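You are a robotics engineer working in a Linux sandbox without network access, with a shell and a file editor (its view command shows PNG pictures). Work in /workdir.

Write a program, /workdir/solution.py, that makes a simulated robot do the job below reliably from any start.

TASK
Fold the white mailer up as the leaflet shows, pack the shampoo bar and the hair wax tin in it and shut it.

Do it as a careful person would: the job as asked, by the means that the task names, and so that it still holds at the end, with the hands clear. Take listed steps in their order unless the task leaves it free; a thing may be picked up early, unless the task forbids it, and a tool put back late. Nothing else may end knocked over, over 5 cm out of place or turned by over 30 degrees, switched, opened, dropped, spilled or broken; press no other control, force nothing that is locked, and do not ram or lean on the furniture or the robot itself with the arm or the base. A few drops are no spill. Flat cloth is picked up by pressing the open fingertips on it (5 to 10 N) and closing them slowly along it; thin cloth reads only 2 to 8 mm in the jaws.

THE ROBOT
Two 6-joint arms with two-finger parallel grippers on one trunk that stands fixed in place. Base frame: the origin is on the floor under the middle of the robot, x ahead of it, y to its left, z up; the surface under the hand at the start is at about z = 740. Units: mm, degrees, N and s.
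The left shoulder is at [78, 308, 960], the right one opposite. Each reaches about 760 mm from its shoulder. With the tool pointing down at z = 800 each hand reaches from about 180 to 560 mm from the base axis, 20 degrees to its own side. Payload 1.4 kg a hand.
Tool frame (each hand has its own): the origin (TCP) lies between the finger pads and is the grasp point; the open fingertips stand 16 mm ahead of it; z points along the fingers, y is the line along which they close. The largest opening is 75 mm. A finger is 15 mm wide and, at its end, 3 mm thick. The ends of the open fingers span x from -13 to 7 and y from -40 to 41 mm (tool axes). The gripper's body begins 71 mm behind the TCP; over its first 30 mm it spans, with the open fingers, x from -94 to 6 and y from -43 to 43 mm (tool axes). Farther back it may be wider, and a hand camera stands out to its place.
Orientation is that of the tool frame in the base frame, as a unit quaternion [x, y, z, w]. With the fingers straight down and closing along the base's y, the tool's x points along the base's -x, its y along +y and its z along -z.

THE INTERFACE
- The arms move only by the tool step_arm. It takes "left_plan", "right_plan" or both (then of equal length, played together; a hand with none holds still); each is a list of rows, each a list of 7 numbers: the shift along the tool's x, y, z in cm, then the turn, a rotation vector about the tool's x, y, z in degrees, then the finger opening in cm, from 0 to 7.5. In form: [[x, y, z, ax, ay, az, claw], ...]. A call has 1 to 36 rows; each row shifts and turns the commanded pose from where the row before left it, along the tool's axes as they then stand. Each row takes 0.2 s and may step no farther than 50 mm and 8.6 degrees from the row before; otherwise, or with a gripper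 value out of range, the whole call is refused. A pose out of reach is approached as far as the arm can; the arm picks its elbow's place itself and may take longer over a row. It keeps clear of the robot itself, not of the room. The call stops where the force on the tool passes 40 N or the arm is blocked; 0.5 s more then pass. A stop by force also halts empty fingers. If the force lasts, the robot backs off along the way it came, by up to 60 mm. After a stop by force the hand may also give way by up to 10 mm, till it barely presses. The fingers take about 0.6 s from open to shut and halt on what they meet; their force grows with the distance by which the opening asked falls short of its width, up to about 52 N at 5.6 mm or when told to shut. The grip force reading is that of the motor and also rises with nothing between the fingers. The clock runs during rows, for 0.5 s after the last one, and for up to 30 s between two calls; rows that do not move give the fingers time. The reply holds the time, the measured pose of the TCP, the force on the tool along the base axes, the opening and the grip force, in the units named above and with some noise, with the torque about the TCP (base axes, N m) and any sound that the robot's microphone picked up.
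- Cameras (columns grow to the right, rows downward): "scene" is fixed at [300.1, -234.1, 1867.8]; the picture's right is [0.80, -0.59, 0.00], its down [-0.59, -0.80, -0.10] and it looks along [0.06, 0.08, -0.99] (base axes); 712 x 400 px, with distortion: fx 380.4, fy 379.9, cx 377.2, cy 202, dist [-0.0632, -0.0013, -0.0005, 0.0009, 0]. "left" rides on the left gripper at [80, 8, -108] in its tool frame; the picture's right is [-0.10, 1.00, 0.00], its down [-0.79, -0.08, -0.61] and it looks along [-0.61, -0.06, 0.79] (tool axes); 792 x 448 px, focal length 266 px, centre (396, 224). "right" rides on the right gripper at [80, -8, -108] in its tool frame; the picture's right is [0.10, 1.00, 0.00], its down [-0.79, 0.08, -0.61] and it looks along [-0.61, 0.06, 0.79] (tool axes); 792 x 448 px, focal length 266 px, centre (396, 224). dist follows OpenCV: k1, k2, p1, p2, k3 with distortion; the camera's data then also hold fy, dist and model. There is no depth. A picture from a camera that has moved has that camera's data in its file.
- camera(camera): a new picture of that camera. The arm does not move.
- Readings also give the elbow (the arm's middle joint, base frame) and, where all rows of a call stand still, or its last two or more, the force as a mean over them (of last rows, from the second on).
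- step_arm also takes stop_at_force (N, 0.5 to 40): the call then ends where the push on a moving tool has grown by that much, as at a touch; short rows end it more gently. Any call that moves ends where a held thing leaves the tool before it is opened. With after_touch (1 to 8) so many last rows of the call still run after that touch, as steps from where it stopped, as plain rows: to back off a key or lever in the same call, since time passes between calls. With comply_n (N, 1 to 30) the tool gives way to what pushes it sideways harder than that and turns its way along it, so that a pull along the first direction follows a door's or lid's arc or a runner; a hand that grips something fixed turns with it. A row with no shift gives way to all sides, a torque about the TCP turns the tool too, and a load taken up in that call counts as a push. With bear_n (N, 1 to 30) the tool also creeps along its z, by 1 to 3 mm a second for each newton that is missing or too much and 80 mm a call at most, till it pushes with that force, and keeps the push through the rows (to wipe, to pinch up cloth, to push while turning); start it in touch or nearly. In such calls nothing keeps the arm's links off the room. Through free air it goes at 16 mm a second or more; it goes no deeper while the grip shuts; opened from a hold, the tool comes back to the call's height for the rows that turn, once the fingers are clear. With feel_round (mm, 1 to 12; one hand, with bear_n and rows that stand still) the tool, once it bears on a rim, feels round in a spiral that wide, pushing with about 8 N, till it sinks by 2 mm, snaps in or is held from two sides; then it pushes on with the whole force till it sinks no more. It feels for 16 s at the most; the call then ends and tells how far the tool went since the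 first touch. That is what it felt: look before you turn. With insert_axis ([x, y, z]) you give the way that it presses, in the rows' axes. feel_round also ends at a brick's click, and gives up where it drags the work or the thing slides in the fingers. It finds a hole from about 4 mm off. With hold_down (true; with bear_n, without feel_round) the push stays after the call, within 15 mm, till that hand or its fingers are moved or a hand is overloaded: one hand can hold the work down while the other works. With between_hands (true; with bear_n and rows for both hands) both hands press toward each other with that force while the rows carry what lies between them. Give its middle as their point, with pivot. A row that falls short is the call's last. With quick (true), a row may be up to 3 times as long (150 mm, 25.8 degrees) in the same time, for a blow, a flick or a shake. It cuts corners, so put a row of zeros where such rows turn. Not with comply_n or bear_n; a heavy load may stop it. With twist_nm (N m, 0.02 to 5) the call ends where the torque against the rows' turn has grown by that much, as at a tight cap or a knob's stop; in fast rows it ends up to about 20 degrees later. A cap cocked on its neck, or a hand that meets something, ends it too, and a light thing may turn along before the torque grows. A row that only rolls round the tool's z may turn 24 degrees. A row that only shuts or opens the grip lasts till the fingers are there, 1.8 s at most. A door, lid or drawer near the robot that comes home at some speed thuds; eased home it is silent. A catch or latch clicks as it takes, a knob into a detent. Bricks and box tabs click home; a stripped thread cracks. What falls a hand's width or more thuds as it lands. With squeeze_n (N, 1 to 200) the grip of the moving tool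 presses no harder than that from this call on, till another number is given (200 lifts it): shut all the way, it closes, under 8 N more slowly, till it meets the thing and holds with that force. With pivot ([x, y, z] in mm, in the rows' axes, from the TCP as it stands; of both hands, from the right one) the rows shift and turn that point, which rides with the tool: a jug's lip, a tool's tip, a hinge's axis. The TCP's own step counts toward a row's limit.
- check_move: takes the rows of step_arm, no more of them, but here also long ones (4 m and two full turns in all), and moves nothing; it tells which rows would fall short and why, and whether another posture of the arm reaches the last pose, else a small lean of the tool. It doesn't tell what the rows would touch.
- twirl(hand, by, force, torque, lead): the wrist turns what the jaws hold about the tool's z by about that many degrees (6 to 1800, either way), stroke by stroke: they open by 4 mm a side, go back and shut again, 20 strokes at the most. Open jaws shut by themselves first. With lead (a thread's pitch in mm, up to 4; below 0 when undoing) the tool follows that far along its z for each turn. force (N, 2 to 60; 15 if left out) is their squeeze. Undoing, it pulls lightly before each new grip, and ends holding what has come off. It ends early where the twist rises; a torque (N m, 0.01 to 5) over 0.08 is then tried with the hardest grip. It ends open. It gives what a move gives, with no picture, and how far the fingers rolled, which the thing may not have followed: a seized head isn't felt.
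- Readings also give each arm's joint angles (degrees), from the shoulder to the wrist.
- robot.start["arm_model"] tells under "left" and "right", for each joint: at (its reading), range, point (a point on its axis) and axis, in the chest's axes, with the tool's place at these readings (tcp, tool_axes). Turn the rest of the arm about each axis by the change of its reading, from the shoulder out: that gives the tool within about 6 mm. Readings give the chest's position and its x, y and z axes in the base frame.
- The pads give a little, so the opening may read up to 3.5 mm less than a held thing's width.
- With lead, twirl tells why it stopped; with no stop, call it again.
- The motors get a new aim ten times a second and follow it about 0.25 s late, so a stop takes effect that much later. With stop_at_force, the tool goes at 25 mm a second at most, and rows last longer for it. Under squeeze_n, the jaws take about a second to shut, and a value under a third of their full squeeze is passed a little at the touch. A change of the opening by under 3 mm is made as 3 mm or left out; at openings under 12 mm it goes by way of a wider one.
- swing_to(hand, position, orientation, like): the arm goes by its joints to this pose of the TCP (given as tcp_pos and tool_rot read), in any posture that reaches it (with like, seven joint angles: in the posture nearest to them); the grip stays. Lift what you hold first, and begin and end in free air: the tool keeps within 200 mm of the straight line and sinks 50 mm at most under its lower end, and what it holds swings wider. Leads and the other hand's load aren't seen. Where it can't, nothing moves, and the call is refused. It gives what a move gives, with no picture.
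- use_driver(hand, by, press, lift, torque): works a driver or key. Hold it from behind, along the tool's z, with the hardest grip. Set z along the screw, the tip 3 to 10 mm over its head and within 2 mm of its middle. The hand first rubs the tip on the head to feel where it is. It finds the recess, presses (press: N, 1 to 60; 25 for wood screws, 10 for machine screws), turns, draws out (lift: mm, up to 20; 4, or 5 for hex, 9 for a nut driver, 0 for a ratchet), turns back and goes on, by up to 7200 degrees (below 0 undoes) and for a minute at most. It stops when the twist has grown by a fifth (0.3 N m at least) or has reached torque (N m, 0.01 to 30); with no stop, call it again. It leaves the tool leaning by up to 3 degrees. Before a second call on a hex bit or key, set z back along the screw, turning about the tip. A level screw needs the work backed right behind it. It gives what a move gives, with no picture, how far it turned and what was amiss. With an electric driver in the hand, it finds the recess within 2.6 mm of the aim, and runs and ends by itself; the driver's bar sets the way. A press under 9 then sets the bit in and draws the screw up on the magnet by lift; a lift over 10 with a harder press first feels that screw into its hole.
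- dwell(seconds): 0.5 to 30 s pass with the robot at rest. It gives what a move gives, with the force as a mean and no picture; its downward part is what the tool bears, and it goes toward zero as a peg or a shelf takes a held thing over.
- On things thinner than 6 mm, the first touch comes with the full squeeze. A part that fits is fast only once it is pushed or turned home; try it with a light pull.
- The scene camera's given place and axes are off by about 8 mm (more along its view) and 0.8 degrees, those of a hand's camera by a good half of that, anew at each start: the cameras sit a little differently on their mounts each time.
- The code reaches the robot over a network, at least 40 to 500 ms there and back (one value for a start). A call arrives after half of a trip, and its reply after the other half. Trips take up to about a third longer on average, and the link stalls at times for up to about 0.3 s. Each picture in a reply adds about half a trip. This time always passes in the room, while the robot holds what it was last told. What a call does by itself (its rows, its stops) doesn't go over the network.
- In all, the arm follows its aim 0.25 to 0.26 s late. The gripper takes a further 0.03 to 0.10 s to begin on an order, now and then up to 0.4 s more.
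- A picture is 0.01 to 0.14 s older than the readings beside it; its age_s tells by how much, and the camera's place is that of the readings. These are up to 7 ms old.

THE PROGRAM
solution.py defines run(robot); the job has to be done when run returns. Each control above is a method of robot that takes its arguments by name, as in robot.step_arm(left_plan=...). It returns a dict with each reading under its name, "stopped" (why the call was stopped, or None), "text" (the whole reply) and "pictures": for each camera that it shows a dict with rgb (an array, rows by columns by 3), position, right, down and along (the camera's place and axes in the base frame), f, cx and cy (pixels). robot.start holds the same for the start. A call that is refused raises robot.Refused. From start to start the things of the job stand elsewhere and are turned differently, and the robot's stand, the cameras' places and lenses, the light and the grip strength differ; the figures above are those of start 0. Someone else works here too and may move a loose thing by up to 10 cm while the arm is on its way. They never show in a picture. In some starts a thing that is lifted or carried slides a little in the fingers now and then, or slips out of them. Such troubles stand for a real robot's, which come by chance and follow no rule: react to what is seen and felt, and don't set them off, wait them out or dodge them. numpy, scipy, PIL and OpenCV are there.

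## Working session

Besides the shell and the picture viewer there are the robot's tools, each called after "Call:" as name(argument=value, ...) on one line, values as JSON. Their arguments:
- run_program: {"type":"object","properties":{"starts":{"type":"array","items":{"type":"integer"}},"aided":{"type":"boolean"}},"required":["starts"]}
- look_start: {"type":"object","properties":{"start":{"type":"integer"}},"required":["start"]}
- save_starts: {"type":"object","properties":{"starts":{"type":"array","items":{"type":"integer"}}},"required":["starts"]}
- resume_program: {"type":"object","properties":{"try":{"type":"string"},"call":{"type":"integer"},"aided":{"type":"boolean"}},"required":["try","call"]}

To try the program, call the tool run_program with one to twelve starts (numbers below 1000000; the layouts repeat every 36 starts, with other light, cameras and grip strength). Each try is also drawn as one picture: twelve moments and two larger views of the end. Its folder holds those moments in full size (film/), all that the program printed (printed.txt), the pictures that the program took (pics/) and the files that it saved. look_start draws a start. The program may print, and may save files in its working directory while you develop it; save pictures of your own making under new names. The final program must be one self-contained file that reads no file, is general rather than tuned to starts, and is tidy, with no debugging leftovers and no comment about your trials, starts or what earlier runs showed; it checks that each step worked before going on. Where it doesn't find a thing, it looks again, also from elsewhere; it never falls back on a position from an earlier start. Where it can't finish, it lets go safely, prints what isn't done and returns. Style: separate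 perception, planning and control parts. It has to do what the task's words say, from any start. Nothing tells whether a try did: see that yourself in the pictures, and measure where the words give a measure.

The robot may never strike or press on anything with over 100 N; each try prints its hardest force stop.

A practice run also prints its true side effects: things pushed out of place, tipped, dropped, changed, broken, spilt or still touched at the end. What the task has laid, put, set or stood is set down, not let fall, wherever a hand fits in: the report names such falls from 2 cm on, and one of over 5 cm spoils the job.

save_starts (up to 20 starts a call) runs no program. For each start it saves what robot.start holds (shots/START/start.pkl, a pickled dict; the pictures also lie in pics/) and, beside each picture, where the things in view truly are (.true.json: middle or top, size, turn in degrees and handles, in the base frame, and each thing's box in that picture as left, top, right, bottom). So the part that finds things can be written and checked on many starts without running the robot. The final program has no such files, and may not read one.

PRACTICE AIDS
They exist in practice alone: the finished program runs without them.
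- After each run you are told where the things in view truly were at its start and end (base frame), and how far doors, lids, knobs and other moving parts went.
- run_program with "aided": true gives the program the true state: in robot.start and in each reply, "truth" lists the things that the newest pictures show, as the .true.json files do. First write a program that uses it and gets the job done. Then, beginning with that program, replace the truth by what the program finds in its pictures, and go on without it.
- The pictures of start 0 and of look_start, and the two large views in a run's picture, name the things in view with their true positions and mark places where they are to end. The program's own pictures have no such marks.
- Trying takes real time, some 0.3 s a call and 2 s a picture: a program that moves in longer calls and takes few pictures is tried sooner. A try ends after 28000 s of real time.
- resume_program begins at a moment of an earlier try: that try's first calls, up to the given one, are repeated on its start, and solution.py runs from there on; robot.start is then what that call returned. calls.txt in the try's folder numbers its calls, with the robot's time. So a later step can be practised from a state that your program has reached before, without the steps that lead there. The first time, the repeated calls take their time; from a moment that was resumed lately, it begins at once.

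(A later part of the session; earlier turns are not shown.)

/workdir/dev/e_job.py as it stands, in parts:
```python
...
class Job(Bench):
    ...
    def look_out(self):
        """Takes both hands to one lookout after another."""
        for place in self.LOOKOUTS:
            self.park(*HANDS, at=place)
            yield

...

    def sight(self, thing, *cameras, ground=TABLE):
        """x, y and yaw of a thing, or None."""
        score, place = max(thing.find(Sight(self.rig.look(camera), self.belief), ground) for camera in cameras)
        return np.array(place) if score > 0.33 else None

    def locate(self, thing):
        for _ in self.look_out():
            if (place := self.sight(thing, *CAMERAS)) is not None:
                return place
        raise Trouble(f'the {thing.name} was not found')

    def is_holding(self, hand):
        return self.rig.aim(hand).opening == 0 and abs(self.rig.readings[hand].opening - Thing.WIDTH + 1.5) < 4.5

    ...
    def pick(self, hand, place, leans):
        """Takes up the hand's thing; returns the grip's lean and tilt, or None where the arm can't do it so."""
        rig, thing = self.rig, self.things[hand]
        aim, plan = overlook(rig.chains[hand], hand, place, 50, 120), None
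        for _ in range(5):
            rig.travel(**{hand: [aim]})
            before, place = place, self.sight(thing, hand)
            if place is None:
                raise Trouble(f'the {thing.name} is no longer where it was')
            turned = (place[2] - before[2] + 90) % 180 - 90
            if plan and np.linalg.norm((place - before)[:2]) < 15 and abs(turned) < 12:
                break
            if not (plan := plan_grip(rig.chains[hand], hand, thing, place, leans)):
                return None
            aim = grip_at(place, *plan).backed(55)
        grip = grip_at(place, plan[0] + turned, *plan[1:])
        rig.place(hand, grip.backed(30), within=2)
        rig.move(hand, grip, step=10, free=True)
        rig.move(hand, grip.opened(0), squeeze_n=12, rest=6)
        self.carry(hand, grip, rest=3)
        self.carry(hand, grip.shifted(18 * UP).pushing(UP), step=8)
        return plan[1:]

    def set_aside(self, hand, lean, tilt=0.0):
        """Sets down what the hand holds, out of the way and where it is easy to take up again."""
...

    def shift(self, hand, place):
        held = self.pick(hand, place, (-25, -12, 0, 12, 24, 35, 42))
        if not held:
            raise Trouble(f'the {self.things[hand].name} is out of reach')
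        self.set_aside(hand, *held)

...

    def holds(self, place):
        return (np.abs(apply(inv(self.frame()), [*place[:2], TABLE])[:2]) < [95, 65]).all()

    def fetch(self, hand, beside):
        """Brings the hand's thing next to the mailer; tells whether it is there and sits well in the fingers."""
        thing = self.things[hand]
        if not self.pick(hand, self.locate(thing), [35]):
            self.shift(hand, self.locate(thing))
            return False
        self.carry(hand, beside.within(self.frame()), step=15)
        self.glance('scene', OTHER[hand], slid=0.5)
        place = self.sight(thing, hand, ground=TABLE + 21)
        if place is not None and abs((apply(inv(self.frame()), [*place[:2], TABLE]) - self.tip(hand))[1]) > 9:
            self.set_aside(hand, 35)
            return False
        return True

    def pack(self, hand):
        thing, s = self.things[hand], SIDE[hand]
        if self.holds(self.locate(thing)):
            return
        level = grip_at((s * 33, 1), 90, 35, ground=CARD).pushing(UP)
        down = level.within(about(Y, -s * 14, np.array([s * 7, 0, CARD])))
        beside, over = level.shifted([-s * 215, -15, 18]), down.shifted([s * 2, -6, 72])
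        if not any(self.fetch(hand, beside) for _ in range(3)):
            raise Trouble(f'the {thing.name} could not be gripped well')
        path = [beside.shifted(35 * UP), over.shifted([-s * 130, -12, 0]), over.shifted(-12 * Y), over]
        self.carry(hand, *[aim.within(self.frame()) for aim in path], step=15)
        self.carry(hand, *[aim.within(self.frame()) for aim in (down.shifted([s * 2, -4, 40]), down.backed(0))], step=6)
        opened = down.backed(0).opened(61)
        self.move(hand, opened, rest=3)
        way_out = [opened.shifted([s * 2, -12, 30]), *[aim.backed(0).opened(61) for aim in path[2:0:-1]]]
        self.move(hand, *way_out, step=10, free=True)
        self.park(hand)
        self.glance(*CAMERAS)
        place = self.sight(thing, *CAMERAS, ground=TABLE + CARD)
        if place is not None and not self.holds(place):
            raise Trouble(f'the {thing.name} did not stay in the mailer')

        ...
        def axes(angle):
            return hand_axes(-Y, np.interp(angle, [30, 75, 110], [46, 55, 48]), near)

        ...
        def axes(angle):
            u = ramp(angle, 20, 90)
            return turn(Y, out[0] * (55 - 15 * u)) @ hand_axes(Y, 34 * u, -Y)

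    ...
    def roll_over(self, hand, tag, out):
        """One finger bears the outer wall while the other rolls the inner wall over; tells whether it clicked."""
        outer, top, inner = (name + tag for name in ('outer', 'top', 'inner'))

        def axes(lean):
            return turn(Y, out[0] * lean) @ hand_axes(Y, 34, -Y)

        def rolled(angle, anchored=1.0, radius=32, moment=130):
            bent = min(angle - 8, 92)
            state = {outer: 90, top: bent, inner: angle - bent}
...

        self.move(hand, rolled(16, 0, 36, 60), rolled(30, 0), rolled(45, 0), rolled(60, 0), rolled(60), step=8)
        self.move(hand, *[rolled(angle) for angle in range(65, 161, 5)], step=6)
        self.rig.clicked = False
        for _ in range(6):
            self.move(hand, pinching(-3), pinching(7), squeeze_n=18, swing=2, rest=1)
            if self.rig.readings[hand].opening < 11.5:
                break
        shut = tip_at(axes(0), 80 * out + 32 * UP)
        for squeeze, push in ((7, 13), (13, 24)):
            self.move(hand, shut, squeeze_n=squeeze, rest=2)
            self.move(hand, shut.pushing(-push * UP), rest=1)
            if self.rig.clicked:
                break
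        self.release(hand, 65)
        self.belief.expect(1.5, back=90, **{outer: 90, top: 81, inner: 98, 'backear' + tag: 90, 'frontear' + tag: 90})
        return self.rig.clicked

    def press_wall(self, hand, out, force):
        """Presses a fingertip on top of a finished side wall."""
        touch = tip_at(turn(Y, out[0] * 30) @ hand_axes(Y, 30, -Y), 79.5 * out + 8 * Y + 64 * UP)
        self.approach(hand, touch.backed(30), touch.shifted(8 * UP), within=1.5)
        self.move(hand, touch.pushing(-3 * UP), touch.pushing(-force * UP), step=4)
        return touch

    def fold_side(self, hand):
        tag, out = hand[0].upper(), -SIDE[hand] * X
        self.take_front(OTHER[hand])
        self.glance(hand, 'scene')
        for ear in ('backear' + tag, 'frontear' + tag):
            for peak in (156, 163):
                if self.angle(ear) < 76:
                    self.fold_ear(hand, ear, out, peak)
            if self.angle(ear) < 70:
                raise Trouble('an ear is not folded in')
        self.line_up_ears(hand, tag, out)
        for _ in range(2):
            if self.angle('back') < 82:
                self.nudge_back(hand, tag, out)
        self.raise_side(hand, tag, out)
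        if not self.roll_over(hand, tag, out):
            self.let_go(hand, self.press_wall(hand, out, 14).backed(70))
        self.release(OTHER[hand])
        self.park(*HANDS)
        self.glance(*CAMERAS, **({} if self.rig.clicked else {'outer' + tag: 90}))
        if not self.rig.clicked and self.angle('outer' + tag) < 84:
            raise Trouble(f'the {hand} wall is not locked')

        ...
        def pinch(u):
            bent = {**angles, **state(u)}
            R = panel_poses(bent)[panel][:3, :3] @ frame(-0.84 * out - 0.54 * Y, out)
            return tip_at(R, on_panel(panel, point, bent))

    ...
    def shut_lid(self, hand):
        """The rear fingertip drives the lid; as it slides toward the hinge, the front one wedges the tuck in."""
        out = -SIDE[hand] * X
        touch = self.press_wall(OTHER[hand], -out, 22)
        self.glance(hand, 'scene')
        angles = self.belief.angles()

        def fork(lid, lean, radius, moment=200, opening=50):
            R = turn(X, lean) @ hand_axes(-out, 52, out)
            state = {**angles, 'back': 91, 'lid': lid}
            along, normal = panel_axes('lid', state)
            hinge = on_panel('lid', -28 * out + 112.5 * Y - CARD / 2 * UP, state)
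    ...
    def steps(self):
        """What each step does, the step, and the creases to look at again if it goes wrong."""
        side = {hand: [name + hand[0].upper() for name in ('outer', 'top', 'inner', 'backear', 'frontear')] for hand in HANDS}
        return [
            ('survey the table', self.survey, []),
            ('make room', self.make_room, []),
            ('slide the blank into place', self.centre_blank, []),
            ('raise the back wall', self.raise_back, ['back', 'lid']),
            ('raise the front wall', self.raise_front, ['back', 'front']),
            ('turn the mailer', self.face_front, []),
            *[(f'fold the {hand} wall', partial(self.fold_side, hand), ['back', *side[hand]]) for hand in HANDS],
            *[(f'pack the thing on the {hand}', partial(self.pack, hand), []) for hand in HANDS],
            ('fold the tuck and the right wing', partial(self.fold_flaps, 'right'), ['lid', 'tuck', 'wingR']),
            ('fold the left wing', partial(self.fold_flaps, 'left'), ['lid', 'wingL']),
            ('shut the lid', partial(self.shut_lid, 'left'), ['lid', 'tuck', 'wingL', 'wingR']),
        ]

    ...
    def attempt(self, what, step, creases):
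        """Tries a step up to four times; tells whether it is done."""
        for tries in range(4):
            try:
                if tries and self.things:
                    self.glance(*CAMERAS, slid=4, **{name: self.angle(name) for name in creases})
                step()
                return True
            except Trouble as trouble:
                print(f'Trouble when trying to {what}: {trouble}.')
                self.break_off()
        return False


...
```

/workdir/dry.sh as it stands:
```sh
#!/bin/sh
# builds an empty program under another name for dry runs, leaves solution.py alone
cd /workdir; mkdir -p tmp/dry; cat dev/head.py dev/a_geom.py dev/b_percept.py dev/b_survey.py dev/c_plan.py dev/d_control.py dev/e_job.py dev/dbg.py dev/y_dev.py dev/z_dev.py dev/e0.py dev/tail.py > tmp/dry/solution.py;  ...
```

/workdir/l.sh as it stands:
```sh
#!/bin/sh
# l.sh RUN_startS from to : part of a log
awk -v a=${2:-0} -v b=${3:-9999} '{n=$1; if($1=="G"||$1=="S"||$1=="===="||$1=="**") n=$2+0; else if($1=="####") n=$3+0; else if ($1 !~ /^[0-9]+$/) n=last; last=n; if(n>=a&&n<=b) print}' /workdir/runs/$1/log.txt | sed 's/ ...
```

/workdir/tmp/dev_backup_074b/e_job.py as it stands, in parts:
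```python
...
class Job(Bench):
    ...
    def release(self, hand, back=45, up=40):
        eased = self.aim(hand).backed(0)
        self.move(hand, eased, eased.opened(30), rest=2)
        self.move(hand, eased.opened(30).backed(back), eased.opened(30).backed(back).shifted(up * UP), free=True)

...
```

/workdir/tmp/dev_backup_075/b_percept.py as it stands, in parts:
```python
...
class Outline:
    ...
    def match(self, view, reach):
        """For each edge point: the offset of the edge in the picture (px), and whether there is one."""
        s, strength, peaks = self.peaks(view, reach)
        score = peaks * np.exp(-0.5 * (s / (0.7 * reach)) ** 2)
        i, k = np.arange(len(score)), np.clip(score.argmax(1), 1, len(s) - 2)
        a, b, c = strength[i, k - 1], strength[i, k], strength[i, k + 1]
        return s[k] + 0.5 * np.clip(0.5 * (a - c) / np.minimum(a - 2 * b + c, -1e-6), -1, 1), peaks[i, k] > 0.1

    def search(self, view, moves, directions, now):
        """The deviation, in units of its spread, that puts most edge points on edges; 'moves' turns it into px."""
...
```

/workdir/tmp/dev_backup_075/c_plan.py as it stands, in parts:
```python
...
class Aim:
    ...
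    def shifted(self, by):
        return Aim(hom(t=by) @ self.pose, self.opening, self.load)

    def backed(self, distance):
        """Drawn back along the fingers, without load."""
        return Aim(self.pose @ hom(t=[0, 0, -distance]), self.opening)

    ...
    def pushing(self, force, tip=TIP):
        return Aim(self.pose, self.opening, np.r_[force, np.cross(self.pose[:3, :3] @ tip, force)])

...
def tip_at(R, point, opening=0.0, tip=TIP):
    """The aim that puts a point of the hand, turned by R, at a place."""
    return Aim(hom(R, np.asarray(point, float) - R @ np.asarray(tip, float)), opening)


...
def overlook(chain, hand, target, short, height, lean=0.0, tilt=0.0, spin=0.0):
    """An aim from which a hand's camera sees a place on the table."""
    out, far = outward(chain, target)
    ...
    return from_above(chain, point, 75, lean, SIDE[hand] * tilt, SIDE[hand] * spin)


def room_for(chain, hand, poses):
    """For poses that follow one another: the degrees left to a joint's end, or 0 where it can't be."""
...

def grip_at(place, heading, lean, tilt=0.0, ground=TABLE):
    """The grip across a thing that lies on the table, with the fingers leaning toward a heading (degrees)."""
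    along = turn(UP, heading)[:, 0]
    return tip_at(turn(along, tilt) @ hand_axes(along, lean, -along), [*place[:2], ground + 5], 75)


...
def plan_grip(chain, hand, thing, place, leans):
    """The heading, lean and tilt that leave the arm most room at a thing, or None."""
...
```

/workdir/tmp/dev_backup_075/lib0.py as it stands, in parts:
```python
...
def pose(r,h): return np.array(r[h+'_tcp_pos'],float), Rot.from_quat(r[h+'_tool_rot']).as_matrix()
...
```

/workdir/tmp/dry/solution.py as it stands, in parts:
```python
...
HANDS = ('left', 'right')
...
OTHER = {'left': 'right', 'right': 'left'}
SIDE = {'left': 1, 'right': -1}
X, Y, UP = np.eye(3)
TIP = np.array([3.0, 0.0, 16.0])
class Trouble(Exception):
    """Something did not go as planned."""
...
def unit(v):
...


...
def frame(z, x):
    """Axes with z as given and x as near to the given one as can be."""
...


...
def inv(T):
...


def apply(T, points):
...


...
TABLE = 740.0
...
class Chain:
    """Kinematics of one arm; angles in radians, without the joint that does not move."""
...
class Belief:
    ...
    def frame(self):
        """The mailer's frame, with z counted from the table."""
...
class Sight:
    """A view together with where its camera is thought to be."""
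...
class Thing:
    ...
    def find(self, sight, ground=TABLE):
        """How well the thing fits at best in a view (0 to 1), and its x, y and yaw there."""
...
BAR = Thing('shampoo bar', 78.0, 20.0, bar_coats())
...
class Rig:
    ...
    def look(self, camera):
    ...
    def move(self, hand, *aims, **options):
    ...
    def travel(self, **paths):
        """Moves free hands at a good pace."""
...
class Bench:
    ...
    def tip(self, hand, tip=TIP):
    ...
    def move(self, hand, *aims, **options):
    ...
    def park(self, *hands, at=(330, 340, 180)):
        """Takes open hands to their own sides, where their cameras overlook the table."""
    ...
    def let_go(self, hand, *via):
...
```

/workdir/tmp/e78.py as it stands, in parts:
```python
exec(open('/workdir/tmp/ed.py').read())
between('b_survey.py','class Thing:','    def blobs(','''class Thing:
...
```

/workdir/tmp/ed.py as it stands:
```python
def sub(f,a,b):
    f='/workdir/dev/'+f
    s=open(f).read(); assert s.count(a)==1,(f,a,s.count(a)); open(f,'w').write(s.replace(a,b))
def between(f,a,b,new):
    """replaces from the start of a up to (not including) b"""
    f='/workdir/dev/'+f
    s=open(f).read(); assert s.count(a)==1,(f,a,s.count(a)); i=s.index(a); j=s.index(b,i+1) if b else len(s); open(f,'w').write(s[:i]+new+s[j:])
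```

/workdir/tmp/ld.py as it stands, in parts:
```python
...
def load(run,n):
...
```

```bash
cd /workdir && rm -rf tmp/dev_backup_077 && cp -r dev tmp/dev_backup_077 && python3 - <<'E'
exec(open('/workdir/tmp/ed.py').read())
between('e_job.py', "    def sight(self, thing", "    def locate(self", '''    def sight(self, thing, *cameras, ground=TABLE):
        """x, y and yaw of a thing, or None. The cameras look in turn till one has a good view of it."""
        score, place = 0.45, None
        for camera in cameras:
            fit, where = thing.find(Sight(self.rig.look(camera), self.belief), ground)
            if fit > score:
                score, place = fit, np.array(where)
            if score > 0.66:
                break
        return place

''')
between('e_job.py', "    def locate(self", "    def is_holding", '''    def locate(self, thing):
        hand = next((h for h in HANDS if self.things.get(h) is thing), 'left')
        for _ in self.look_out():
            if (place := self.sight(thing, hand, 'scene', OTHER[hand])) is not None:
                return place
        raise Trouble(f'the {thing.name} was not found')

''')
between('e_job.py', "        aim, plan = overlook(rig.chains[hand], hand, place, 50, 120), None", "        grip = grip_at(place, plan[0] + turned", '''        rig.travel(**{hand: [overlook(rig.chains[hand], hand, place, 50, 120)]})
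        if (seen := self.sight(thing, hand, 'scene')) is not None:
            place = seen
        for _ in range(4):
            if not (plan := plan_grip(rig.chains[hand], hand, thing, place, leans)):
                return None
            rig.travel(**{hand: [grip_at(place, *plan).backed(55)]})
            before, place = place, self.sight(thing, hand)
            if place is None:
                raise Trouble(f'the {thing.name} is no longer where it was')
            turned = (place[2] - before[2] + 90) % 180 - 90
            if np.linalg.norm((place - before)[:2]) < 15 and abs(turned) < 12:
                break
        else:
            raise Trouble(f'the {thing.name} keeps moving')
''')
between('e_job.py', "    def shift(self, hand, place):", "    def holds(self", '''    def slide(self, hand, force=6.0):
        """Tows the hand's thing under the shut fingers, from where they can't grip it toward where they can."""
        rig, thing = self.rig, self.things[hand]
        touch, way = plan_tow(rig.chains[hand], hand, thing, self.locate(thing))
        rig.travel(**{hand: [touch.shifted(70 * UP)]})
        rig.place(hand, touch.shifted(12 * UP), within=2)
        towing = touch.pushing(force * (0.4 * unit(way) - UP))
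        rig.move(hand, touch.pushing(-force * UP), towing, towing.shifted(way), step=6, rest=1)
        rig.move(hand, touch.shifted(way + 3 * UP), touch.shifted(way + 70 * UP), free=True)
        self.park(hand)

    def shift(self, hand, place):
        """Brings the hand's thing to its spot at the side, or at least nearer to it."""
        if held := self.pick(hand, place, LEANS):
            self.set_aside(hand, *held)
        else:
            self.slide(hand)

    def make_room(self, hand):
        for _ in range(4):
            place = self.locate(self.things[hand])
            if SIDE[hand] * place[1] > 435:
                return
            self.shift(hand, place)
        raise Trouble(f'the {self.things[hand].name} is still in the way')

''')
sub('e_job.py', "        if place is not None and abs((apply(inv(self.frame()), [*place[:2], TABLE]) - self.tip(hand))[1]) > 9:\n",
 "        slack = min((96 - thing.length) / 2, 15)\n        if place is not None and abs((apply(inv(self.frame()), [*place[:2], TABLE]) - self.tip(hand))[1]) > slack:\n")
sub('e_job.py', "for _ in range(3)):\n            raise Trouble(f'the {thing.name} could not", "for _ in range(4)):\n            raise Trouble(f'the {thing.name} could not")
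sub('e_job.py', "            ('make room', self.make_room, []),\n", "            *[(f'make room on the {hand}', partial(self.make_room, hand), []) for hand in HANDS],\n")
sub('e_job.py', '''up to four times; tells whether it is done."""
        for tries in range(4):''', '''up to five times; tells whether it is done."""
        for tries in range(5):''')
between('e_job.py', "        shut = tip_at(axes(0), 80 * out + 32 * UP)", "        self.release(hand, 65)", '''        self.draw_down(hand, tip_at(axes(0), 80 * out + 32 * UP))
''')
sub('e_job.py', "    def press_wall(self, hand, out, force):", '''    def draw_down(self, hand, pinch):
        """Draws the inner wall down into its slots under fingers that slide on it; their squeeze sets how hard."""
        squeeze = 7
        for push in (13, 24, 29, 29, 31, 31):
            self.move(hand, pinch, squeeze_n=squeeze, rest=2)
            self.move(hand, pinch.pushing(-push * UP), rest=1)
            if self.rig.clicked:
                return
            slid = apply(pinch.pose, TIP)[2] - self.tip(hand)[2] > 0.35 * push + 3
            squeeze = min(1.8 * squeeze, 30) if slid or push < 20 else max(0.6 * squeeze, 2)

    def press_wall(self, hand, out, force=22):''')
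sub('e_job.py', '''        if not self.roll_over(hand, tag, out):
            self.let_go(hand, self.press_wall(hand, out, 14).backed(70))
''', '''        self.roll_over(hand, tag, out)
        self.let_go(hand, self.press_wall(hand, out).backed(70))
''')
sub('e_job.py', "rolls the inner wall over; tells whether it clicked.", "rolls the inner wall over.")
sub('e_job.py', "'frontear' + tag: 90})\n        return self.rig.clicked\n", "'frontear' + tag: 90})\n")
sub('e_job.py', "self.press_wall(OTHER[hand], -out, 22)", "self.press_wall(OTHER[hand], -out)")
sub('c_plan.py', "def grip_at(place", "LEANS = (-25, -12, 0, 12, 24, 35, 42)\n\n\ndef grip_at(place")
open('/workdir/dev/c_plan.py','a').write('''

def plan_tow(chain, hand, thing, place):
    """The aim that puts the shut fingers on top of a thing, and the way that they are to tow it."""
    way = 70 * unit([420 - place[0], SIDE[hand] * 420 - place[1], 0])
    top = np.array([*place[:2], TABLE + thing.height]) + 10 * unit(way)
    touches = [tip_at(grip_at(top, heading, lean).pose[:3, :3], top) for heading in range(-90, 91, 30) for lean in LEANS]
    rooms = [room_for(chain, hand, [t.shifted(by).pose for by in (70 * UP, 0 * UP, way, way + 70 * UP)]).min() for t in touches]
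    if max(rooms) < 4:
        raise Trouble(f'the {thing.name} is out of reach')
    return touches[np.argmax(rooms)], way
''')
E
cat > tmp/t1.py <<'E'
import sys,pickle,time; sys.path.insert(0,'/workdir/tmp/dry')
from solution import *
st=pickle.load(open('/workdir/shots/18/start.pkl','rb')); ch=Chain(st,'left')
for x in (170,190,210,230,260,560,600,630,660,690):
    row=[]
    for y in (200,260,320,380,440,500,560):
        ok=sum(plan_grip(ch,'left',BAR,np.array([x,y,yaw]),LEANS) is not None for yaw in (0,45,90,135))
        try:
            t,w=plan_tow(ch,'left',BAR,np.array([x,y,0.])); z=t.pose[:3,2]; s='l%2.0f h%4.0f'%(np.degrees(np.arccos(-z[2])),np.degrees(np.arctan2(z[1],z[0])))
        except Trouble: s='---------'
        row.append('%d %s'%(ok,s))
    print(x,' | '.join(row))
E
time ./dry.sh tmp/t1.py
```

```text
170 0 --------- | 0 --------- | 0 --------- | 0 --------- | 0 --------- | 0 --------- | 0 ---------
190 0 --------- | 0 --------- | 0 --------- | 0 --------- | 0 --------- | 1 --------- | 1 ---------
210 0 --------- | 0 --------- | 0 --------- | 0 --------- | 0 --------- | 1 --------- | 1 ---------
230 3 l12 h  90 | 3 l25 h  90 | 3 l25 h -90 | 3 l12 h -90 | 3 l 0 h   0 | 3 l 0 h   0 | 3 l12 h  90
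260 4 l 0 h   0 | 4 l25 h  90 | 4 l12 h 120 | 4 l 0 h   0 | 4 l 0 h   0 | 4 l12 h  90 | 4 l12 h  90
560 4 l35 h -30 | 4 l35 h -30 | 4 l35 h -30 | 4 l35 h -30 | 4 l35 h   0 | 4 l35 h  30 | 4 l42 h  30
600 4 l42 h -30 | 4 l42 h -30 | 4 l35 h   0 | 4 l35 h   0 | 4 l42 h   0 | 4 l42 h  30 | 3 l42 h  30
630 3 l42 h   0 | 3 l42 h   0 | 3 l42 h   0 | 3 l42 h   0 | 3 l42 h   0 | 3 l42 h  30 | 2 l42 h  30
660 3 l42 h   0 | 3 l42 h   0 | 3 l42 h   0 | 3 l42 h   0 | 3 l42 h   0 | 2 l42 h  30 | 2 l42 h  30
690 2 l42 h   0 | 3 l42 h   0 | 3 l42 h   0 | 3 l42 h   0 | 2 l42 h   0 | 2 l42 h  30 | 0 ---------
real	3m33.309s
user	3m3.102s
sys	0m0.397s
```

```bash
cd /workdir && cat > tmp/t1.py <<'E'
import sys,pickle,time; sys.path.insert(0,'/workdir/tmp/dry')
from solution import *
st=pickle.load(open('/workdir/shots/18/start.pkl','rb')); ch=Chain(st,'left'); hand='left'; print(np.degrees(ch.limits).round())
for x in (165,185,205):
    for y in (220,320,420):
        place=np.array([x,y,0.]); way = 70 * unit([420 - place[0], SIDE[hand] * 420 - place[1], 0])
        top = np.array([*place[:2], TABLE + 20]) + 10 * unit(way); out=[]
        for heading in (-120,-90,0,90,120):
          for lean in (-40,-25,0,25):
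            for tilt in (0,-15,15,-30,30):
                t=tip_at(grip_at(top, heading, lean, tilt).pose[:3, :3], top)
                r=room_for(ch, hand, [t.shifted(by).pose for by in (70 * UP, 0 * UP, way)]).min()
                if r>0: out.append((round(r),heading,lean,tilt))
        print(x,y,sorted(out,reverse=True)[:6])
E
time ./dry.sh tmp/t1.py
```

```text
[[-148.  173.]
 [ -88.  118.]
 [  22.  175.]
 [ -88.   88.]
 [   2.  178.]
 [-118.  118.]]
165 220 [(27, -90, 25, -30), (26, -90, 0, -30), (22, 90, 0, 30), (10, -120, 25, -30)]
165 320 [(25, 90, 0, 30), (24, -90, 0, -30), (13, -90, 25, -30), (11, 120, 25, 30)]
165 420 [(26, 90, 0, 30), (22, 120, 25, 30), (11, -90, 0, -30)]
185 220 [(29, 90, -25, 30), (26, -90, 25, -30), (24, -90, 0, -30), (22, 90, 0, 30), (18, -90, -25, -30), (9, -120, 25, -30)]
185 320 [(25, -90, -25, -30), (24, 90, 0, 30), (23, -90, 0, -30), (21, 90, 25, 30), (21, 90, -25, 30), (13, -90, 25, -30)]
185 420 [(31, 90, 25, 30), (28, -90, -25, -30), (24, 90, 0, 30), (21, 120, 25, 15), (20, 120, 25, 30), (14, 90, -25, 30)]
205 220 [(34, -90, 0, -15), (29, 90, -40, 30), (27, 90, -25, 30), (27, 90, -25, 15), (26, -90, 25, -15), (26, -90, -25, -15)]
205 320 [(33, -90, -25, -15), (31, 90, 0, 15), (31, -90, -40, -15), (30, 90, -25, 15), (27, -90, 0, -15), (25, 90, 25, 15)]
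205 420 [(35, -90, -40, -30), (34, 90, 0, 15), (29, 90, 25, 30), (29, 90, 25, 15), (28, -90, -25, -30), (26, -90, -40, -15)]
real	0m7.971s
user	0m7.119s
sys	0m0.182s
```

```bash
cd /workdir && python3 - <<'E'
exec(open('/workdir/tmp/ed.py').read())
sub('c_plan.py', "    touches = [tip_at(grip_at(top, heading, lean).pose[:3, :3], top) for heading in range(-90, 91, 30) for lean in LEANS]\n",
'''    stances = [(0, 0, 0), (0, 25, 0), (0, 42, 0), (30 * SIDE[hand], 42, 0), (90, 0, 30), (-90, 0, -30)]
    touches = [tip_at(grip_at(top, *stance).pose[:3, :3], top) for stance in stances]
''')
sub('c_plan.py', "LEANS = (-25, -12, 0, 12, 24, 35, 42)\n\n\ndef grip_at(place", "def grip_at(place")
sub('e_job.py', "self.pick(hand, place, LEANS)", "self.pick(hand, place, (-25, -12, 0, 12, 24, 35, 42))")
E
cat > tmp/t1.py <<'E'
import sys,pickle,time; sys.path.insert(0,'/workdir/tmp/dry')
from solution import *
st=pickle.load(open('/workdir/shots/18/start.pkl','rb'))
for hand in HANDS:
  ch=Chain(st,hand)
  for x in (170,190,210,230,260,560,630,690):
    row=[]
    for y in (200,260,320,380,440,500,560):
        try:
            t,w=plan_tow(ch,hand,BAR,np.array([x,SIDE[hand]*y,0.])); z=t.pose[:3,2]; s='l%2.0f h%4.0f'%(np.degrees(np.arccos(-z[2])),np.degrees(np.arctan2(z[1],z[0])))
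        except Trouble: s='---------'
        row.append(s)
    print(x,' | '.join(row))
E
time ./dry.sh tmp/t1.py
./mk.sh; echo '{"troubles": 3, "minutes": 40, "stop": "fold the right wall", "resume": {"15": ["077_start15", 191]}}' > tmp/plan.json; ls runs/077_start15/ck_*
```

```text
170 l30 h-180 | l30 h 180 | l30 h-180 | l30 h-180 | l30 h 180 | l30 h 180 | l30 h 180
190 l30 h-180 | l30 h-180 | l30 h-180 | l30 h-180 | l30 h 180 | l30 h 180 | l30 h 180
210 l30 h 180 | l30 h-180 | l30 h-180 | l30 h-180 | l30 h 180 | l30 h 180 | l30 h 180
230 l30 h 180 | l30 h-180 | l30 h-180 | l30 h-180 | l30 h-180 | l30 h 180 | l30 h 180
260 l30 h 180 | l30 h-180 | l30 h-180 | l30 h-180 | l30 h-180 | l30 h-180 | ---------
560 l42 h  30 | l25 h   0 | l25 h   0 | l25 h   0 | l25 h   0 | l42 h   0 | l42 h  30
630 l42 h   0 | l42 h   0 | l42 h   0 | l42 h   0 | l42 h   0 | l42 h  30 | l42 h  30
690 l42 h   0 | l42 h   0 | l42 h   0 | l42 h   0 | l42 h   0 | l42 h  30 | ---------
170 l30 h 180 | l30 h 180 | l30 h-180 | l30 h-180 | l30 h-180 | l30 h-180 | l30 h-180
190 l30 h 180 | l30 h 180 | l30 h-180 | l30 h-180 | l30 h-180 | l30 h-180 | l30 h-180
210 l30 h 180 | l30 h 180 | l30 h-180 | l30 h-180 | l30 h-180 | l30 h-180 | l30 h-180
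230 l30 h 180 | l30 h 180 | l30 h-180 | l30 h-180 | l30 h-180 | l30 h-180 | l30 h-180
260 l30 h 180 | l30 h 180 | l30 h-180 | l30 h-180 | l30 h-180 | l30 h-180 | ---------
560 l42 h -30 | l25 h   0 | l25 h   0 | l25 h   0 | l25 h   0 | l42 h   0 | l42 h -30
630 l42 h   0 | l42 h   0 | l42 h   0 | l42 h   0 | l42 h   0 | l42 h -30 | l42 h -30
690 l42 h   0 | l42 h   0 | l42 h   0 | l42 h   0 | l42 h   0 | l42 h -30 | ---------
runs/077_start15/ck_0.pkl
runs/077_start15/ck_136.pkl
runs/077_start15/ck_179.pkl
runs/077_start15/ck_191.pkl
runs/077_start15/ck_23.pkl
runs/077_start15/ck_62.pkl
runs/077_start15/ck_97.pkl
real	0m8.110s
user	0m7.961s
sys	0m0.072s
```

Call:
resume_program(try="077_start15", call=191, aided=true)

```text
start 15: the program ran to its end; ended at 499 s after 78 calls; force stops 0; side effects: none; picture: runs/078_start15/film.png
truly, at the start (base frame, mm): white mailer middle [325.0, -92.0, 741.0], turned -145.0 degrees; shampoo bar middle [371.0, 112.0, 750.0], turned 48.0 degrees; white mailer inside top [328.0, -96.0, 743.0], turned -145.0 degrees; hair wax tin middle [407.0, -410.0, 749.0], turned -80.0 degrees; white mailer front wall middle [279.0, -25.0, 741.0], turned to 0.0 degrees (shut 90.0, open 0.0); white mailer left front ear middle [364.0, 32.0, 741.0], turned to -0.0 degrees (shut 90.0, open 0.0); white mailer right front ear middle [195.0, -84.0, 741.0], turned to -0.0 degrees (shut 90.0, open 0.0); white mailer left outer wall middle [419.0, -28.0, 741.0], turned to -0.0 degrees (shut 90.0, open 0.0); white mailer left wall top middle [447.0, -9.0, 741.0], turned to -0.0 degrees (shut 90.0, open 0.0); white mailer left inner wall middle [474.0, 10.0, 741.0], turned to -0.0 degrees (shut 90.0, open 0.0); white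 mailer right outer wall middle [231.0, -157.0, 741.0], turned to -0.0 degrees (shut 90.0, open 0.0); white mailer back wall middle [372.0, -160.0, 741.0], turned to -0.0 degrees (shut 90.0, open 0.0); white mailer left back ear middle [455.0, -101.0, 741.0], turned to 0.0 degrees (shut 90.0, open 0.0); white mailer right wall top middle [204.0, -176.0, 741.0], turned to -0.0 degrees (shut 90.0, open 0.0); white mailer right inner wall middle [176.0, -195.0, 741.0], turned to -0.0 degrees (shut 90.0, open 0.0); white mailer right back ear middle [287.0, -217.0, 741.0], turned to 0.0 degrees (shut 90.0, open 0.0)
truly, at the end (base frame, mm): white mailer middle [408.0, 4.0, 741.0], turned -89.0 degrees; shampoo bar middle [490.0, 465.0, 750.0], turned 2.0 degrees; white mailer inside top [412.0, 4.0, 743.0], turned -89.0 degrees; hair wax tin middle [495.0, -456.0, 749.0], turned -80.0 degrees; white mailer right inner wall middle [410.0, -177.0, 744.0], turned to 0.2 degrees (shut 90.0, open 0.0); white mailer right wall top middle [410.0, -144.0, 743.0], turned to 1.3 degrees (shut 90.0, open 0.0); white mailer right lid wing middle [455.0, -90.0, 852.0], turned to -0.0 degrees (shut 90.0, open 0.0); white mailer left lid wing middle [452.0, 99.0, 852.0], turned to 1.1 degrees (shut 90.0, open 0.0); white mailer right front ear middle [355.0, -99.0, 771.0], turned to -4.8 degrees (shut 90.0, open 0.0); white mailer left wall top middle [407.0, 84.0, 802.0], turned to 92.5 degrees (shut 90.0, open 0.0); white mailer right outer wall middle [409.0, -110.0, 742.0], turned to 0.9 degrees (shut 90.0, open 0.0); white mailer left outer wall middle [407.0, 88.0, 772.0], turned to 89.5 degrees (shut 90.0, open 0.0); white mailer right back ear middle [465.0, -98.0, 770.0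], turned to -8.7 degrees (shut 90.0, open 0.0); white mailer left inner wall middle [407.0, 80.0, 773.0], turned to 86.8 degrees (shut 90.0, open 0.0); white mailer left back ear middle [437.0, 84.0, 771.0], turned to 89.4 degrees (shut 90.0, open 0.0); white mailer tuck flap middle [442.0, 4.0, 928.0], turned to 0.5 degrees (shut 90.0, open 0.0)
truly, parts that move: white mailer front wall turns from 90 (shut) to 0 (open) degrees: 0 at the start, 0 to 142.2 on the way, 89.7 at the end; white mailer left front ear turns from 90 (shut) to 0 (open) degrees: -0 at the start, -16.2 to 163.5 on the way, 89.6 at the end; white mailer right front ear turns from 90 (shut) to 0 (open) degrees: -0 at the start, -16.2 to 0.2 on the way, -4.8 at the end; white mailer left outer wall turns from 90 (shut) to 0 (open) degrees: -0 at the start, -0 to 90.4 on the way, 89.5 at the end; white mailer left wall top turns from 90 (shut) to 0 (open) degrees: -0 at the start, -0 to 98.3 on the way, 92.5 at the end; white mailer left inner wall turns from 90 (shut) to 0 (open) degrees: -0 at the start, -0 to 113.4 on the way, 86.8 at the end; white mailer right outer wall turns from 90 (shut) to 0 (open) degrees: -0 at the start, -0 to 4 on the way, 0.9 at the end; white mailer back wall turns from 90 (shut) to 0 (open) degrees: -0 at the start, -0 to 143.9 on the way, 88.5 at the end
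```

```bash
cd /workdir; ./l.sh 078_start15 240 275 | cut -c1-170
```

```text
240 t429 get_under:1634 l[-224 -13 7] d[0 2 0] F[0 0 1] w0
241 t430 get_under:1634 l[-224 -16 6] d[0 -1 -1] F[0 -2 1] w0
242 t431 get_under:1634 l[-224 -15 6] d[0 0 -1] F[-1 2 -2] w0
243 t432 get_under:1634 l[-223 -16 8] d[1 -1 0] F[-1 1 -2] w0
244 t435 get_under:1635 l[-193 -16 3] d[1 -1 1] F[0 -3 1] w0
245 t439 raise_side:1811 r[49 -59 28] d[6 -6 -5] F[2 0 20] w3 | box[408 3 742 -89 0] innerL=2 topL=3 outerR=1 outerL=5 back=86
  G 246-246 raise_side:1813 l 0.84/240 0.1s B[393 -2 -89] err[-14.8 -5.1 -0.4] 
247 t445 raise_side:1814 l[-80 -16 112] d[1 -1 1] F[-1 0 0] w0 | innerL=6 topL=7 outerL=88
248 t448 roll_over:1838 l[-65 -1 60] d[3 -1 1] F[-5 1 7] w62 | topL=46 innerL=13 outerL=90
250 t457 roll_over:1839 r[44 -57 27] d[6 -7 -6] F[0 1 20] w3 | topL=98 innerL=61
251 t459 roll_over:1839 l[-71 0 32] d[3 0 1] F[-6 -1 0] w20
252 t462 roll_over:1842 l[-75 1 35] d[0 1 1] F[0 2 0] w14 | topL=78 innerL=92
253 t465 roll_over:1842 l[-77 1 35] d[1 1 2] F[3 4 0] w10 | topL=65 innerL=113
254 t467 draw_down:1853 l[-78 0 34] d[2 0 2] F[-2 -1 1] w9 | topL=72 innerL=108
   ** 255 heard: click
255 t470 draw_down:1854 l[-78 -4 29] d[2 -4 -3] F[0 2 11] w9 | innerL=100 topL=80 back=88
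256 t473 release:1369 l[-80 0 32] d[0 0 0] F[-2 -1 0] w30
257 t475 release:1370 l[-79 -37 125] d[1 0 -1] F[-2 -1 -3] w30
258 t478 press_wall:1863 l[-80 10 71] d[0 2 -1] F[0 -3 1] w0
  G 259-259 press_wall:1863 l 0.85/158 0.1s B[394 -4 -90] err[-15.4 -6.7 -0.9] 
260 t479 press_wall:1863 l[-79 8 73] d[0 0 1] F[-3 -2 -1] w0
261 t483 press_wall:1864 l[-81 -5 55] d[-2 -13 -9] F[-1 -1 22] w0 | topL=92 innerL=87
262 t487 let_go:1363 l[-77 5 76] d[2 -3 0] F[-2 0 -2] w0
263 t489 let_go:1364 l[-108 -27 119] d[1 0 3] F[2 1 -1] w0
264 t493 release:1369 r[40 -53 32] d[3 -3 -1] F[1 0 1] w29
265 t495 release:1370 r[60 -54 108] d[3 -4 -5] F[-3 4 -1] w29
266 t498 fold_side:1885 l[-345 -64 178] d[-1 -1 -2] F[1 -2 -1] w75 r[334 -67 179] d[-2 -2 -1] F[1 0 2] w75
  G 267-269 fold_side:1886 slr 0.92/639 0.3s B[395 -1 -90] err[-13.5 -4.9 -0.8] topL=82/92 innerL=98/87
==== 269 t498 fold the right wall
EXIT
```

```bash
cd /workdir && sed -n '/^253 /,/^255 /p' runs/077_start15/texts.txt | cut -c1-260 | head -40; cat > tmp/exp1.py <<'E'
import numpy as np, json
from scipy.spatial.transform import Rotation as Ro
def run(robot):
    P=json.load(open('/workdir/tmp/exp.json'))
    R=Ro.from_quat(robot.start['left_tool_rot']).as_matrix(); p0=np.array(robot.start['left_tcp_pos'])
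    def rep(tag,r):
        T={t['name'].replace('white mailer ',''):t.get('now') for t in r.get('truth',[])}
        print(tag,np.round(np.array(r['left_tcp_pos'])-p0,1),r['left_force'],r['left_gripper_width'],r['left_grasp_force'],[T.get(k) for k in ('left outer wall','left wall top','left inner wall','left front ear','left back ear')],'CLICK' if 'click' in r['text'] else '',r['stopped'])
    rep('start',robot.start)
    for sq,d in P:
        v=R.T@np.array(d,float)/10/4
        r=robot.step_arm(left_plan=[[*map(float,v),0,0,0,0]]*4+[[0]*7]*3,squeeze_n=sq); rep((sq,d),r)
E
cp tmp/exp1.py solution.py; echo '[[13,[0,0,0]],[8,[0,0,0]],[5,[0,0,0]],[3,[0,0,0]],[2,[0,0,0]],[2,[0,0,-4]]]' > tmp/exp.json
```

```text
253 step_arm {'left_plan': 17} 
 t: 469.1
left_tcp_pos: [386.6, 67.8, 790.2]
left_tool_rot: [-0.004, 0.95, -0.009, 0.312]
left_force: [-1.5, 0.8, 23.3]
left_wrist_torque: [-0.09, -0.05, -0.05]
left_gripper_width: 9.0
left_grasp_force: 25.9
left_joint angles: [41.1, 26.5, 0.0, 123.4, 0.5, 112.3, 35.7]
left_elbow: [164.1, 209.0, 1195.9]
right_tcp_pos: [345.6, -37.9, 787.0]
right_tool_rot: [0.686, -0.68, -0.179, -0.187]
right_force: [0.4, -0.9, 19.8]
right_wrist_torque: [0.1, 0.1, -0.01]
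right_gripper_width: 2.6
right_grasp_force: 29.5
right_joint angles: [37.4, 28.4, 0.0, 117.6, 14.3, 67.0, -49.1]
right_elbow: [175.9, -212.0, 1191.9]
left joints allow a turn about the tool's z of: [160.0, -80.0]
chest position: [-0.6, -0.1, 960.1]
chest axes: [[1.0, 0.0, 0.0005], [0.0, 1.0, 0.0], [-0.0005, 0.0, 1.0]]
254 step_arm {'left_plan': 19} 
 t: 473.8
left_tcp_pos: [394.1, 67.6, 797.6]
left_tool_rot: [-0.01, 0.944, -0.007, 0.329]
left_force: [-1.1, 0.6, 1.2]
left_mean force: [-1.14, 1.54, 0.8]
left_wrist_torque: [0.0, 0.0, 0.0]
left_gripper_width: 29.8
left_grasp_force: 0.1
left_joint angles: [41.0, 25.9, 0.0, 123.1, -0.1, 113.7, 35.5]
left_elbow: [161.9, 211.0, 1197.9]
right_tcp_pos: [345.5, -38.0, 787.0]
right_tool_rot: [0.687, -0.68, -0.178, -0.186]
right_force: [0.2, -1.0, 20.6]
right_mean force: [0.38, -0.31, 20.51]
right_wrist_torque: [0.12, 0.06, -0.05]
right_gripper_width: 2.6
right_grasp_force: 29.2
right_joint angles: [37.4, 28.4, 0.0, 117.6, 14.4, 67.0, -49.1]
```

Call:
resume_program(try="077_start15", call=253, aided=true)

```text
start 15: the program ran to its end; ended at 482 s after 6 calls; force stops 0; side effects: order box front is still touched; order box left side is still touched; order box left inner is still touched; picture: runs/079_start15/film.png
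truly, at the start (base frame, mm): white mailer middle [325.0, -92.0, 741.0], turned -145.0 degrees; shampoo bar middle [371.0, 112.0, 750.0], turned 48.0 degrees; white mailer inside top [328.0, -96.0, 743.0], turned -145.0 degrees; hair wax tin middle [407.0, -410.0, 749.0], turned -80.0 degrees; white mailer front wall middle [279.0, -25.0, 741.0], turned to 0.0 degrees (shut 90.0, open 0.0); white mailer left front ear middle [364.0, 32.0, 741.0], turned to -0.0 degrees (shut 90.0, open 0.0); white mailer right front ear middle [195.0, -84.0, 741.0], turned to -0.0 degrees (shut 90.0, open 0.0); white mailer left outer wall middle [419.0, -28.0, 741.0], turned to -0.0 degrees (shut 90.0, open 0.0); white mailer left wall top middle [447.0, -9.0, 741.0], turned to -0.0 degrees (shut 90.0, open 0.0); white mailer left inner wall middle [474.0, 10.0, 741.0], turned to -0.0 degrees (shut 90.0, open 0.0); white mailer right outer wall middle [231.0, -157.0, 741.0], turned to -0.0 degrees (shut 90.0, open 0.0); white mailer back wall middle [372.0, -160.0, 741.0], turned to -0.0 degrees (shut 90.0, open 0.0); white mailer left back ear middle [455.0, -101.0, 741.0], turned to 0.0 degrees (shut 90.0, open 0.0); white mailer right wall top middle [204.0, -176.0, 741.0], turned to -0.0 degrees (shut 90.0, open 0.0); white mailer right inner wall middle [176.0, -195.0, 741.0], turned to -0.0 degrees (shut 90.0, open 0.0); white mailer right back ear middle [287.0, -217.0, 741.0], turned to 0.0 degrees (shut 90.0, open 0.0)
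truly, at the end (base frame, mm): white mailer middle [405.0, 1.0, 741.0], turned -90.0 degrees; shampoo bar middle [490.0, 465.0, 750.0], turned 2.0 degrees; white mailer inside top [409.0, 1.0, 743.0], turned -90.0 degrees; hair wax tin middle [495.0, -456.0, 749.0], turned -80.0 degrees; white mailer left inner wall middle [404.0, 78.0, 775.0], turned to 107.9 degrees (shut 90.0, open 0.0); white mailer left wall top middle [404.0, 81.0, 804.0], turned to 72.2 degrees (shut 90.0, open 0.0); white mailer left outer wall middle [404.0, 84.0, 772.0], turned to 90.3 degrees (shut 90.0, open 0.0); white mailer left front ear middle [375.0, 81.0, 771.0], turned to 89.8 degrees (shut 90.0, open 0.0); white mailer left back ear middle [436.0, 81.0, 772.0], turned to 89.8 degrees (shut 90.0, open 0.0); white mailer front wall middle [353.0, 1.0, 772.0], turned to 90.2 degrees (shut 90.0, open 0.0); white mailer right front ear middle [352.0, -102.0, 771.0], turned to -4.7 degrees (shut 90.0, open 0.0); white mailer left lid wing middle [455.0, 96.0, 852.0], turned to 1.3 degrees (shut 90.0, open 0.0); white mailer right outer wall middle [406.0, -113.0, 742.0], turned to 0.9 degrees (shut 90.0, open 0.0); white mailer back wall middle [459.0, 2.0, 772.0], turned to 85.5 degrees (shut 90.0, open 0.0); white mailer lid middle [457.0, 2.0, 852.0], turned to 9.7 degrees (shut 90.0, open 0.0); white mailer right wall top middle [406.0, -147.0, 743.0], turned to 1.2 degrees (shut 90.0, open 0.0)
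truly, parts that move: white mailer front wall turns from 90 (shut) to 0 (open) degrees: 0 at the start, 0 to 90.5 on the way, 90.2 at the end; white mailer left front ear turns from 90 (shut) to 0 (open) degrees: -0 at the start, -4.8 to 164.4 on the way, 89.8 at the end; white mailer right front ear turns from 90 (shut) to 0 (open) degrees: -0 at the start, -4.8 to -0 on the way, -4.7 at the end; white mailer left outer wall turns from 90 (shut) to 0 (open) degrees: -0 at the start, -0 to 90.5 on the way, 90.3 at the end; white mailer left wall top turns from 90 (shut) to 0 (open) degrees: -0 at the start, -0 to 97.7 on the way, 72.2 at the end; white mailer left inner wall turns from 90 (shut) to 0 (open) degrees: -0 at the start, -0 to 114.1 on the way, 107.9 at the end; white mailer right outer wall turns from 90 (shut) to 0 (open) degrees: -0 at the start, -0 to 4.1 on the way, 0.9 at the end; white mailer back wall turns from 90 (shut) to 0 (open) degrees: -0 at the start, -0 to 86 on the way, 85.5 at the end
start [0. 0. 0.] [-1.1, 0.8, 23.4] 9.0 26.3 [90.3, 71.5, 108.6, 89.8, 89.8]  None
(13, [0, 0, 0]) [0. 0. 0.] [-1.3, 1.5, 22.9] 9.0 25.9 [90.3, 71.6, 108.5, 89.8, 89.8]  None
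(8, [0, 0, 0]) [0. 0. 0.] [-1.6, 0.6, 23.2] 9.0 26.4 [90.3, 71.7, 108.4, 89.8, 89.8]  None
(5, [0, 0, 0]) [0. 0. 0.] [-1.8, 1.8, 22.8] 9.0 25.6 [90.3, 71.7, 108.4, 89.8, 89.8]  None
(3, [0, 0, 0]) [0. 0. 0.] [-1.0, 1.1, 23.1] 9.0 26.0 [90.3, 71.8, 108.3, 89.8, 89.8]  None
(2, [0, 0, 0]) [0.1 0.  0. ] [-1.2, 0.7, 23.4] 9.0 26.4 [90.3, 71.9, 108.2, 89.8, 89.8]  None
(2, [0, 0, -4]) [-1.3 -0.7 -1.8] [1.0, -0.9, 23.7] 9.0 25.9 [90.3, 72.2, 107.9, 89.8, 89.8]  None
```

```bash
cd /workdir && cat > tmp/gf.py <<'E'
import sys,re
for run in sys.argv[1:]:
    log=open('/workdir/runs/%s/log.txt'%run).read().split('\n'); T=open('/workdir/runs/%s/texts.txt'%run).read()
    calls={int(m.group(1)):m.group(0) for m in re.finditer(r'(?ms)^(\d+) (?:step_arm|camera|dwell).*?(?=^\d+ (?:step_arm|camera|dwell)|\Z)',T)}
    print(run); k=0
    for l in log:
        m=re.match(r'(\d+) t\d+ (roll_over|draw_down):\d+ ([lr])(.*?) d(.*?) F(.*?) w(\d+)',l)
        if not m: continue
        c=calls[int(m.group(1))]; h='left' if m.group(3)=='l' else 'right'
        if int(m.group(7))>17: 
            if k: print(); k=0
            if 'TROUBLE' in ''.join(log[:log.index(l)]) and run.endswith('15'): break
            continue
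        if int(m.group(7))<4: continue
        sq=re.search(r"squeeze_n': ([\d.]+)",c); k=1
        print('%s[%s g%.0f F%s dz%s%s]'%(h[0],sq and 's'+sq.group(1) or '',float(re.search(h+r'_grasp_force: ([\d.]+)',c).group(1)),m.group(6).split()[-1][:-1],m.group(5).split()[-1][:-1],' CLICK' if 'click' in c else ''),end=' ')
    print()
E
python3 tmp/gf.py 077_start26 077_start0 077_start1 077_start13 077_start5 077_start29 077_start15 078_start15
```

```text
077_start26
l[s18 g18 F-3 dz0] l[s18 g22 F-0 dz2] l[s7 g4 F2 dz1] l[ g4 F8 dz-11 CLICK] 
r[s18 g15 F-1 dz0] r[s18 g28 F1 dz2] r[s7 g21 F2 dz1] r[ g20 F13 dz-2] r[s13 g20 F2 dz1] r[ g21 F22 dz-7 CLICK] 
077_start0
l[s18 g15 F-1 dz1] l[s18 g19 F-0 dz3] l[s7 g4 F1 dz2] l[ g4 F6 dz-17 CLICK] 
r[s18 g13 F-4 dz0] r[s18 g20 F0 dz1] r[s7 g3 F1 dz1] r[ g4 F9 dz-7] r[s13 g14 F0 dz-6] r[ g16 F18 dz-12 CLICK] 
077_start1
l[s18 g15 F-1 dz0] l[s18 g23 F0 dz1] l[s7 g6 F1 dz1] l[ g8 F10 dz-4 CLICK] 
r[s18 g14 F4 dz0] r[s18 g22 F2 dz2] r[s7 g6 F1 dz2] r[ g7 F10 dz-5 CLICK] 
077_start13
l[s18 g15 F-2 dz2] l[s18 g19 F0 dz2] l[s7 g4 F1 dz2] l[ g6 F8 dz-12 CLICK] 
r[s18 g15 F-2 dz1] r[s18 g24 F-0 dz2] r[s7 g6 F2 dz2] r[ g7 F10 dz-6 CLICK] 
077_start5
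l[s18 g14 F0 dz0] l[s18 g20 F0 dz2] l[s7 g4 F1 dz1] l[ g5 F8 dz-10 CLICK] 
r[s18 g16 F-3 dz1] r[s18 g19 F1 dz2] r[s7 g4 F1 dz2] r[ g6 F8 dz-9] r[s13 g11 F-4 dz-5] r[ g11 F14 dz-18 CLICK] 
077_start29
l[s18 g14 F-0 dz-0] l[s18 g18 F-1 dz1] l[s7 g4 F1 dz1] l[ g4 F8 dz-10] l[s13 g12 F-3 dz-8] l[ g12 F15 dz-17 CLICK] 
r[s18 g15 F0 dz0] r[s18 g25 F-1 dz2] r[s7 g7 F2 dz2] r[ g8 F10 dz-3 CLICK] 
077_start15
l[s18 g17 F-3 dz1] l[s18 g31 F-1 dz2] l[s7 g27 F2 dz1] l[ g26 F13 dz-3] l[s13 g26 F1 dz1] l[ g26 F23 dz-7] 

078_start15
l[s18 g14 F-0 dz1] l[s18 g24 F0 dz2] l[s7 g7 F1 dz2] l[ g8 F11 dz-3 CLICK] 
```

```bash
cd /workdir && cat > tmp/exp1.py <<'E'
import numpy as np, json
from scipy.spatial.transform import Rotation as Ro
def run(robot):
    P=json.load(open('/workdir/tmp/exp.json'))
    R=Ro.from_quat(robot.start['left_tool_rot']).as_matrix(); p0=np.array(robot.start['left_tcp_pos'])
    def rep(tag,r):
        T={t['name'].replace('white mailer ',''):t.get('now') for t in r.get('truth',[])}
        print(tag,np.round(np.array(r['left_tcp_pos'])-p0,1),r['left_force'],r['left_gripper_width'],r['left_grasp_force'],[T.get(k) for k in ('left outer wall','left wall top','left inner wall')],'CLICK' if 'click' in r['text'] else '',r['stopped'])
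    rep('start',robot.start)
    for sq,w,d in P:
        v=R.T@np.array(d,float)/10/4
        r=robot.step_arm(left_plan=[[*map(float,v),0,0,0,w]]*4+[[0]*6+[w]]*2,**({'squeeze_n':sq} if sq else {})); rep((sq,w,d),r)
E
cp tmp/exp1.py solution.py; echo '[[0,1.3,[0,0,0]],[7,0,[0,0,0]],[0,0,[-2,0,-4]],[0,0,[-2,0,-4]],[0,0,[-2,0,-4]]]' > tmp/exp.json
```

```text
(no output)
```

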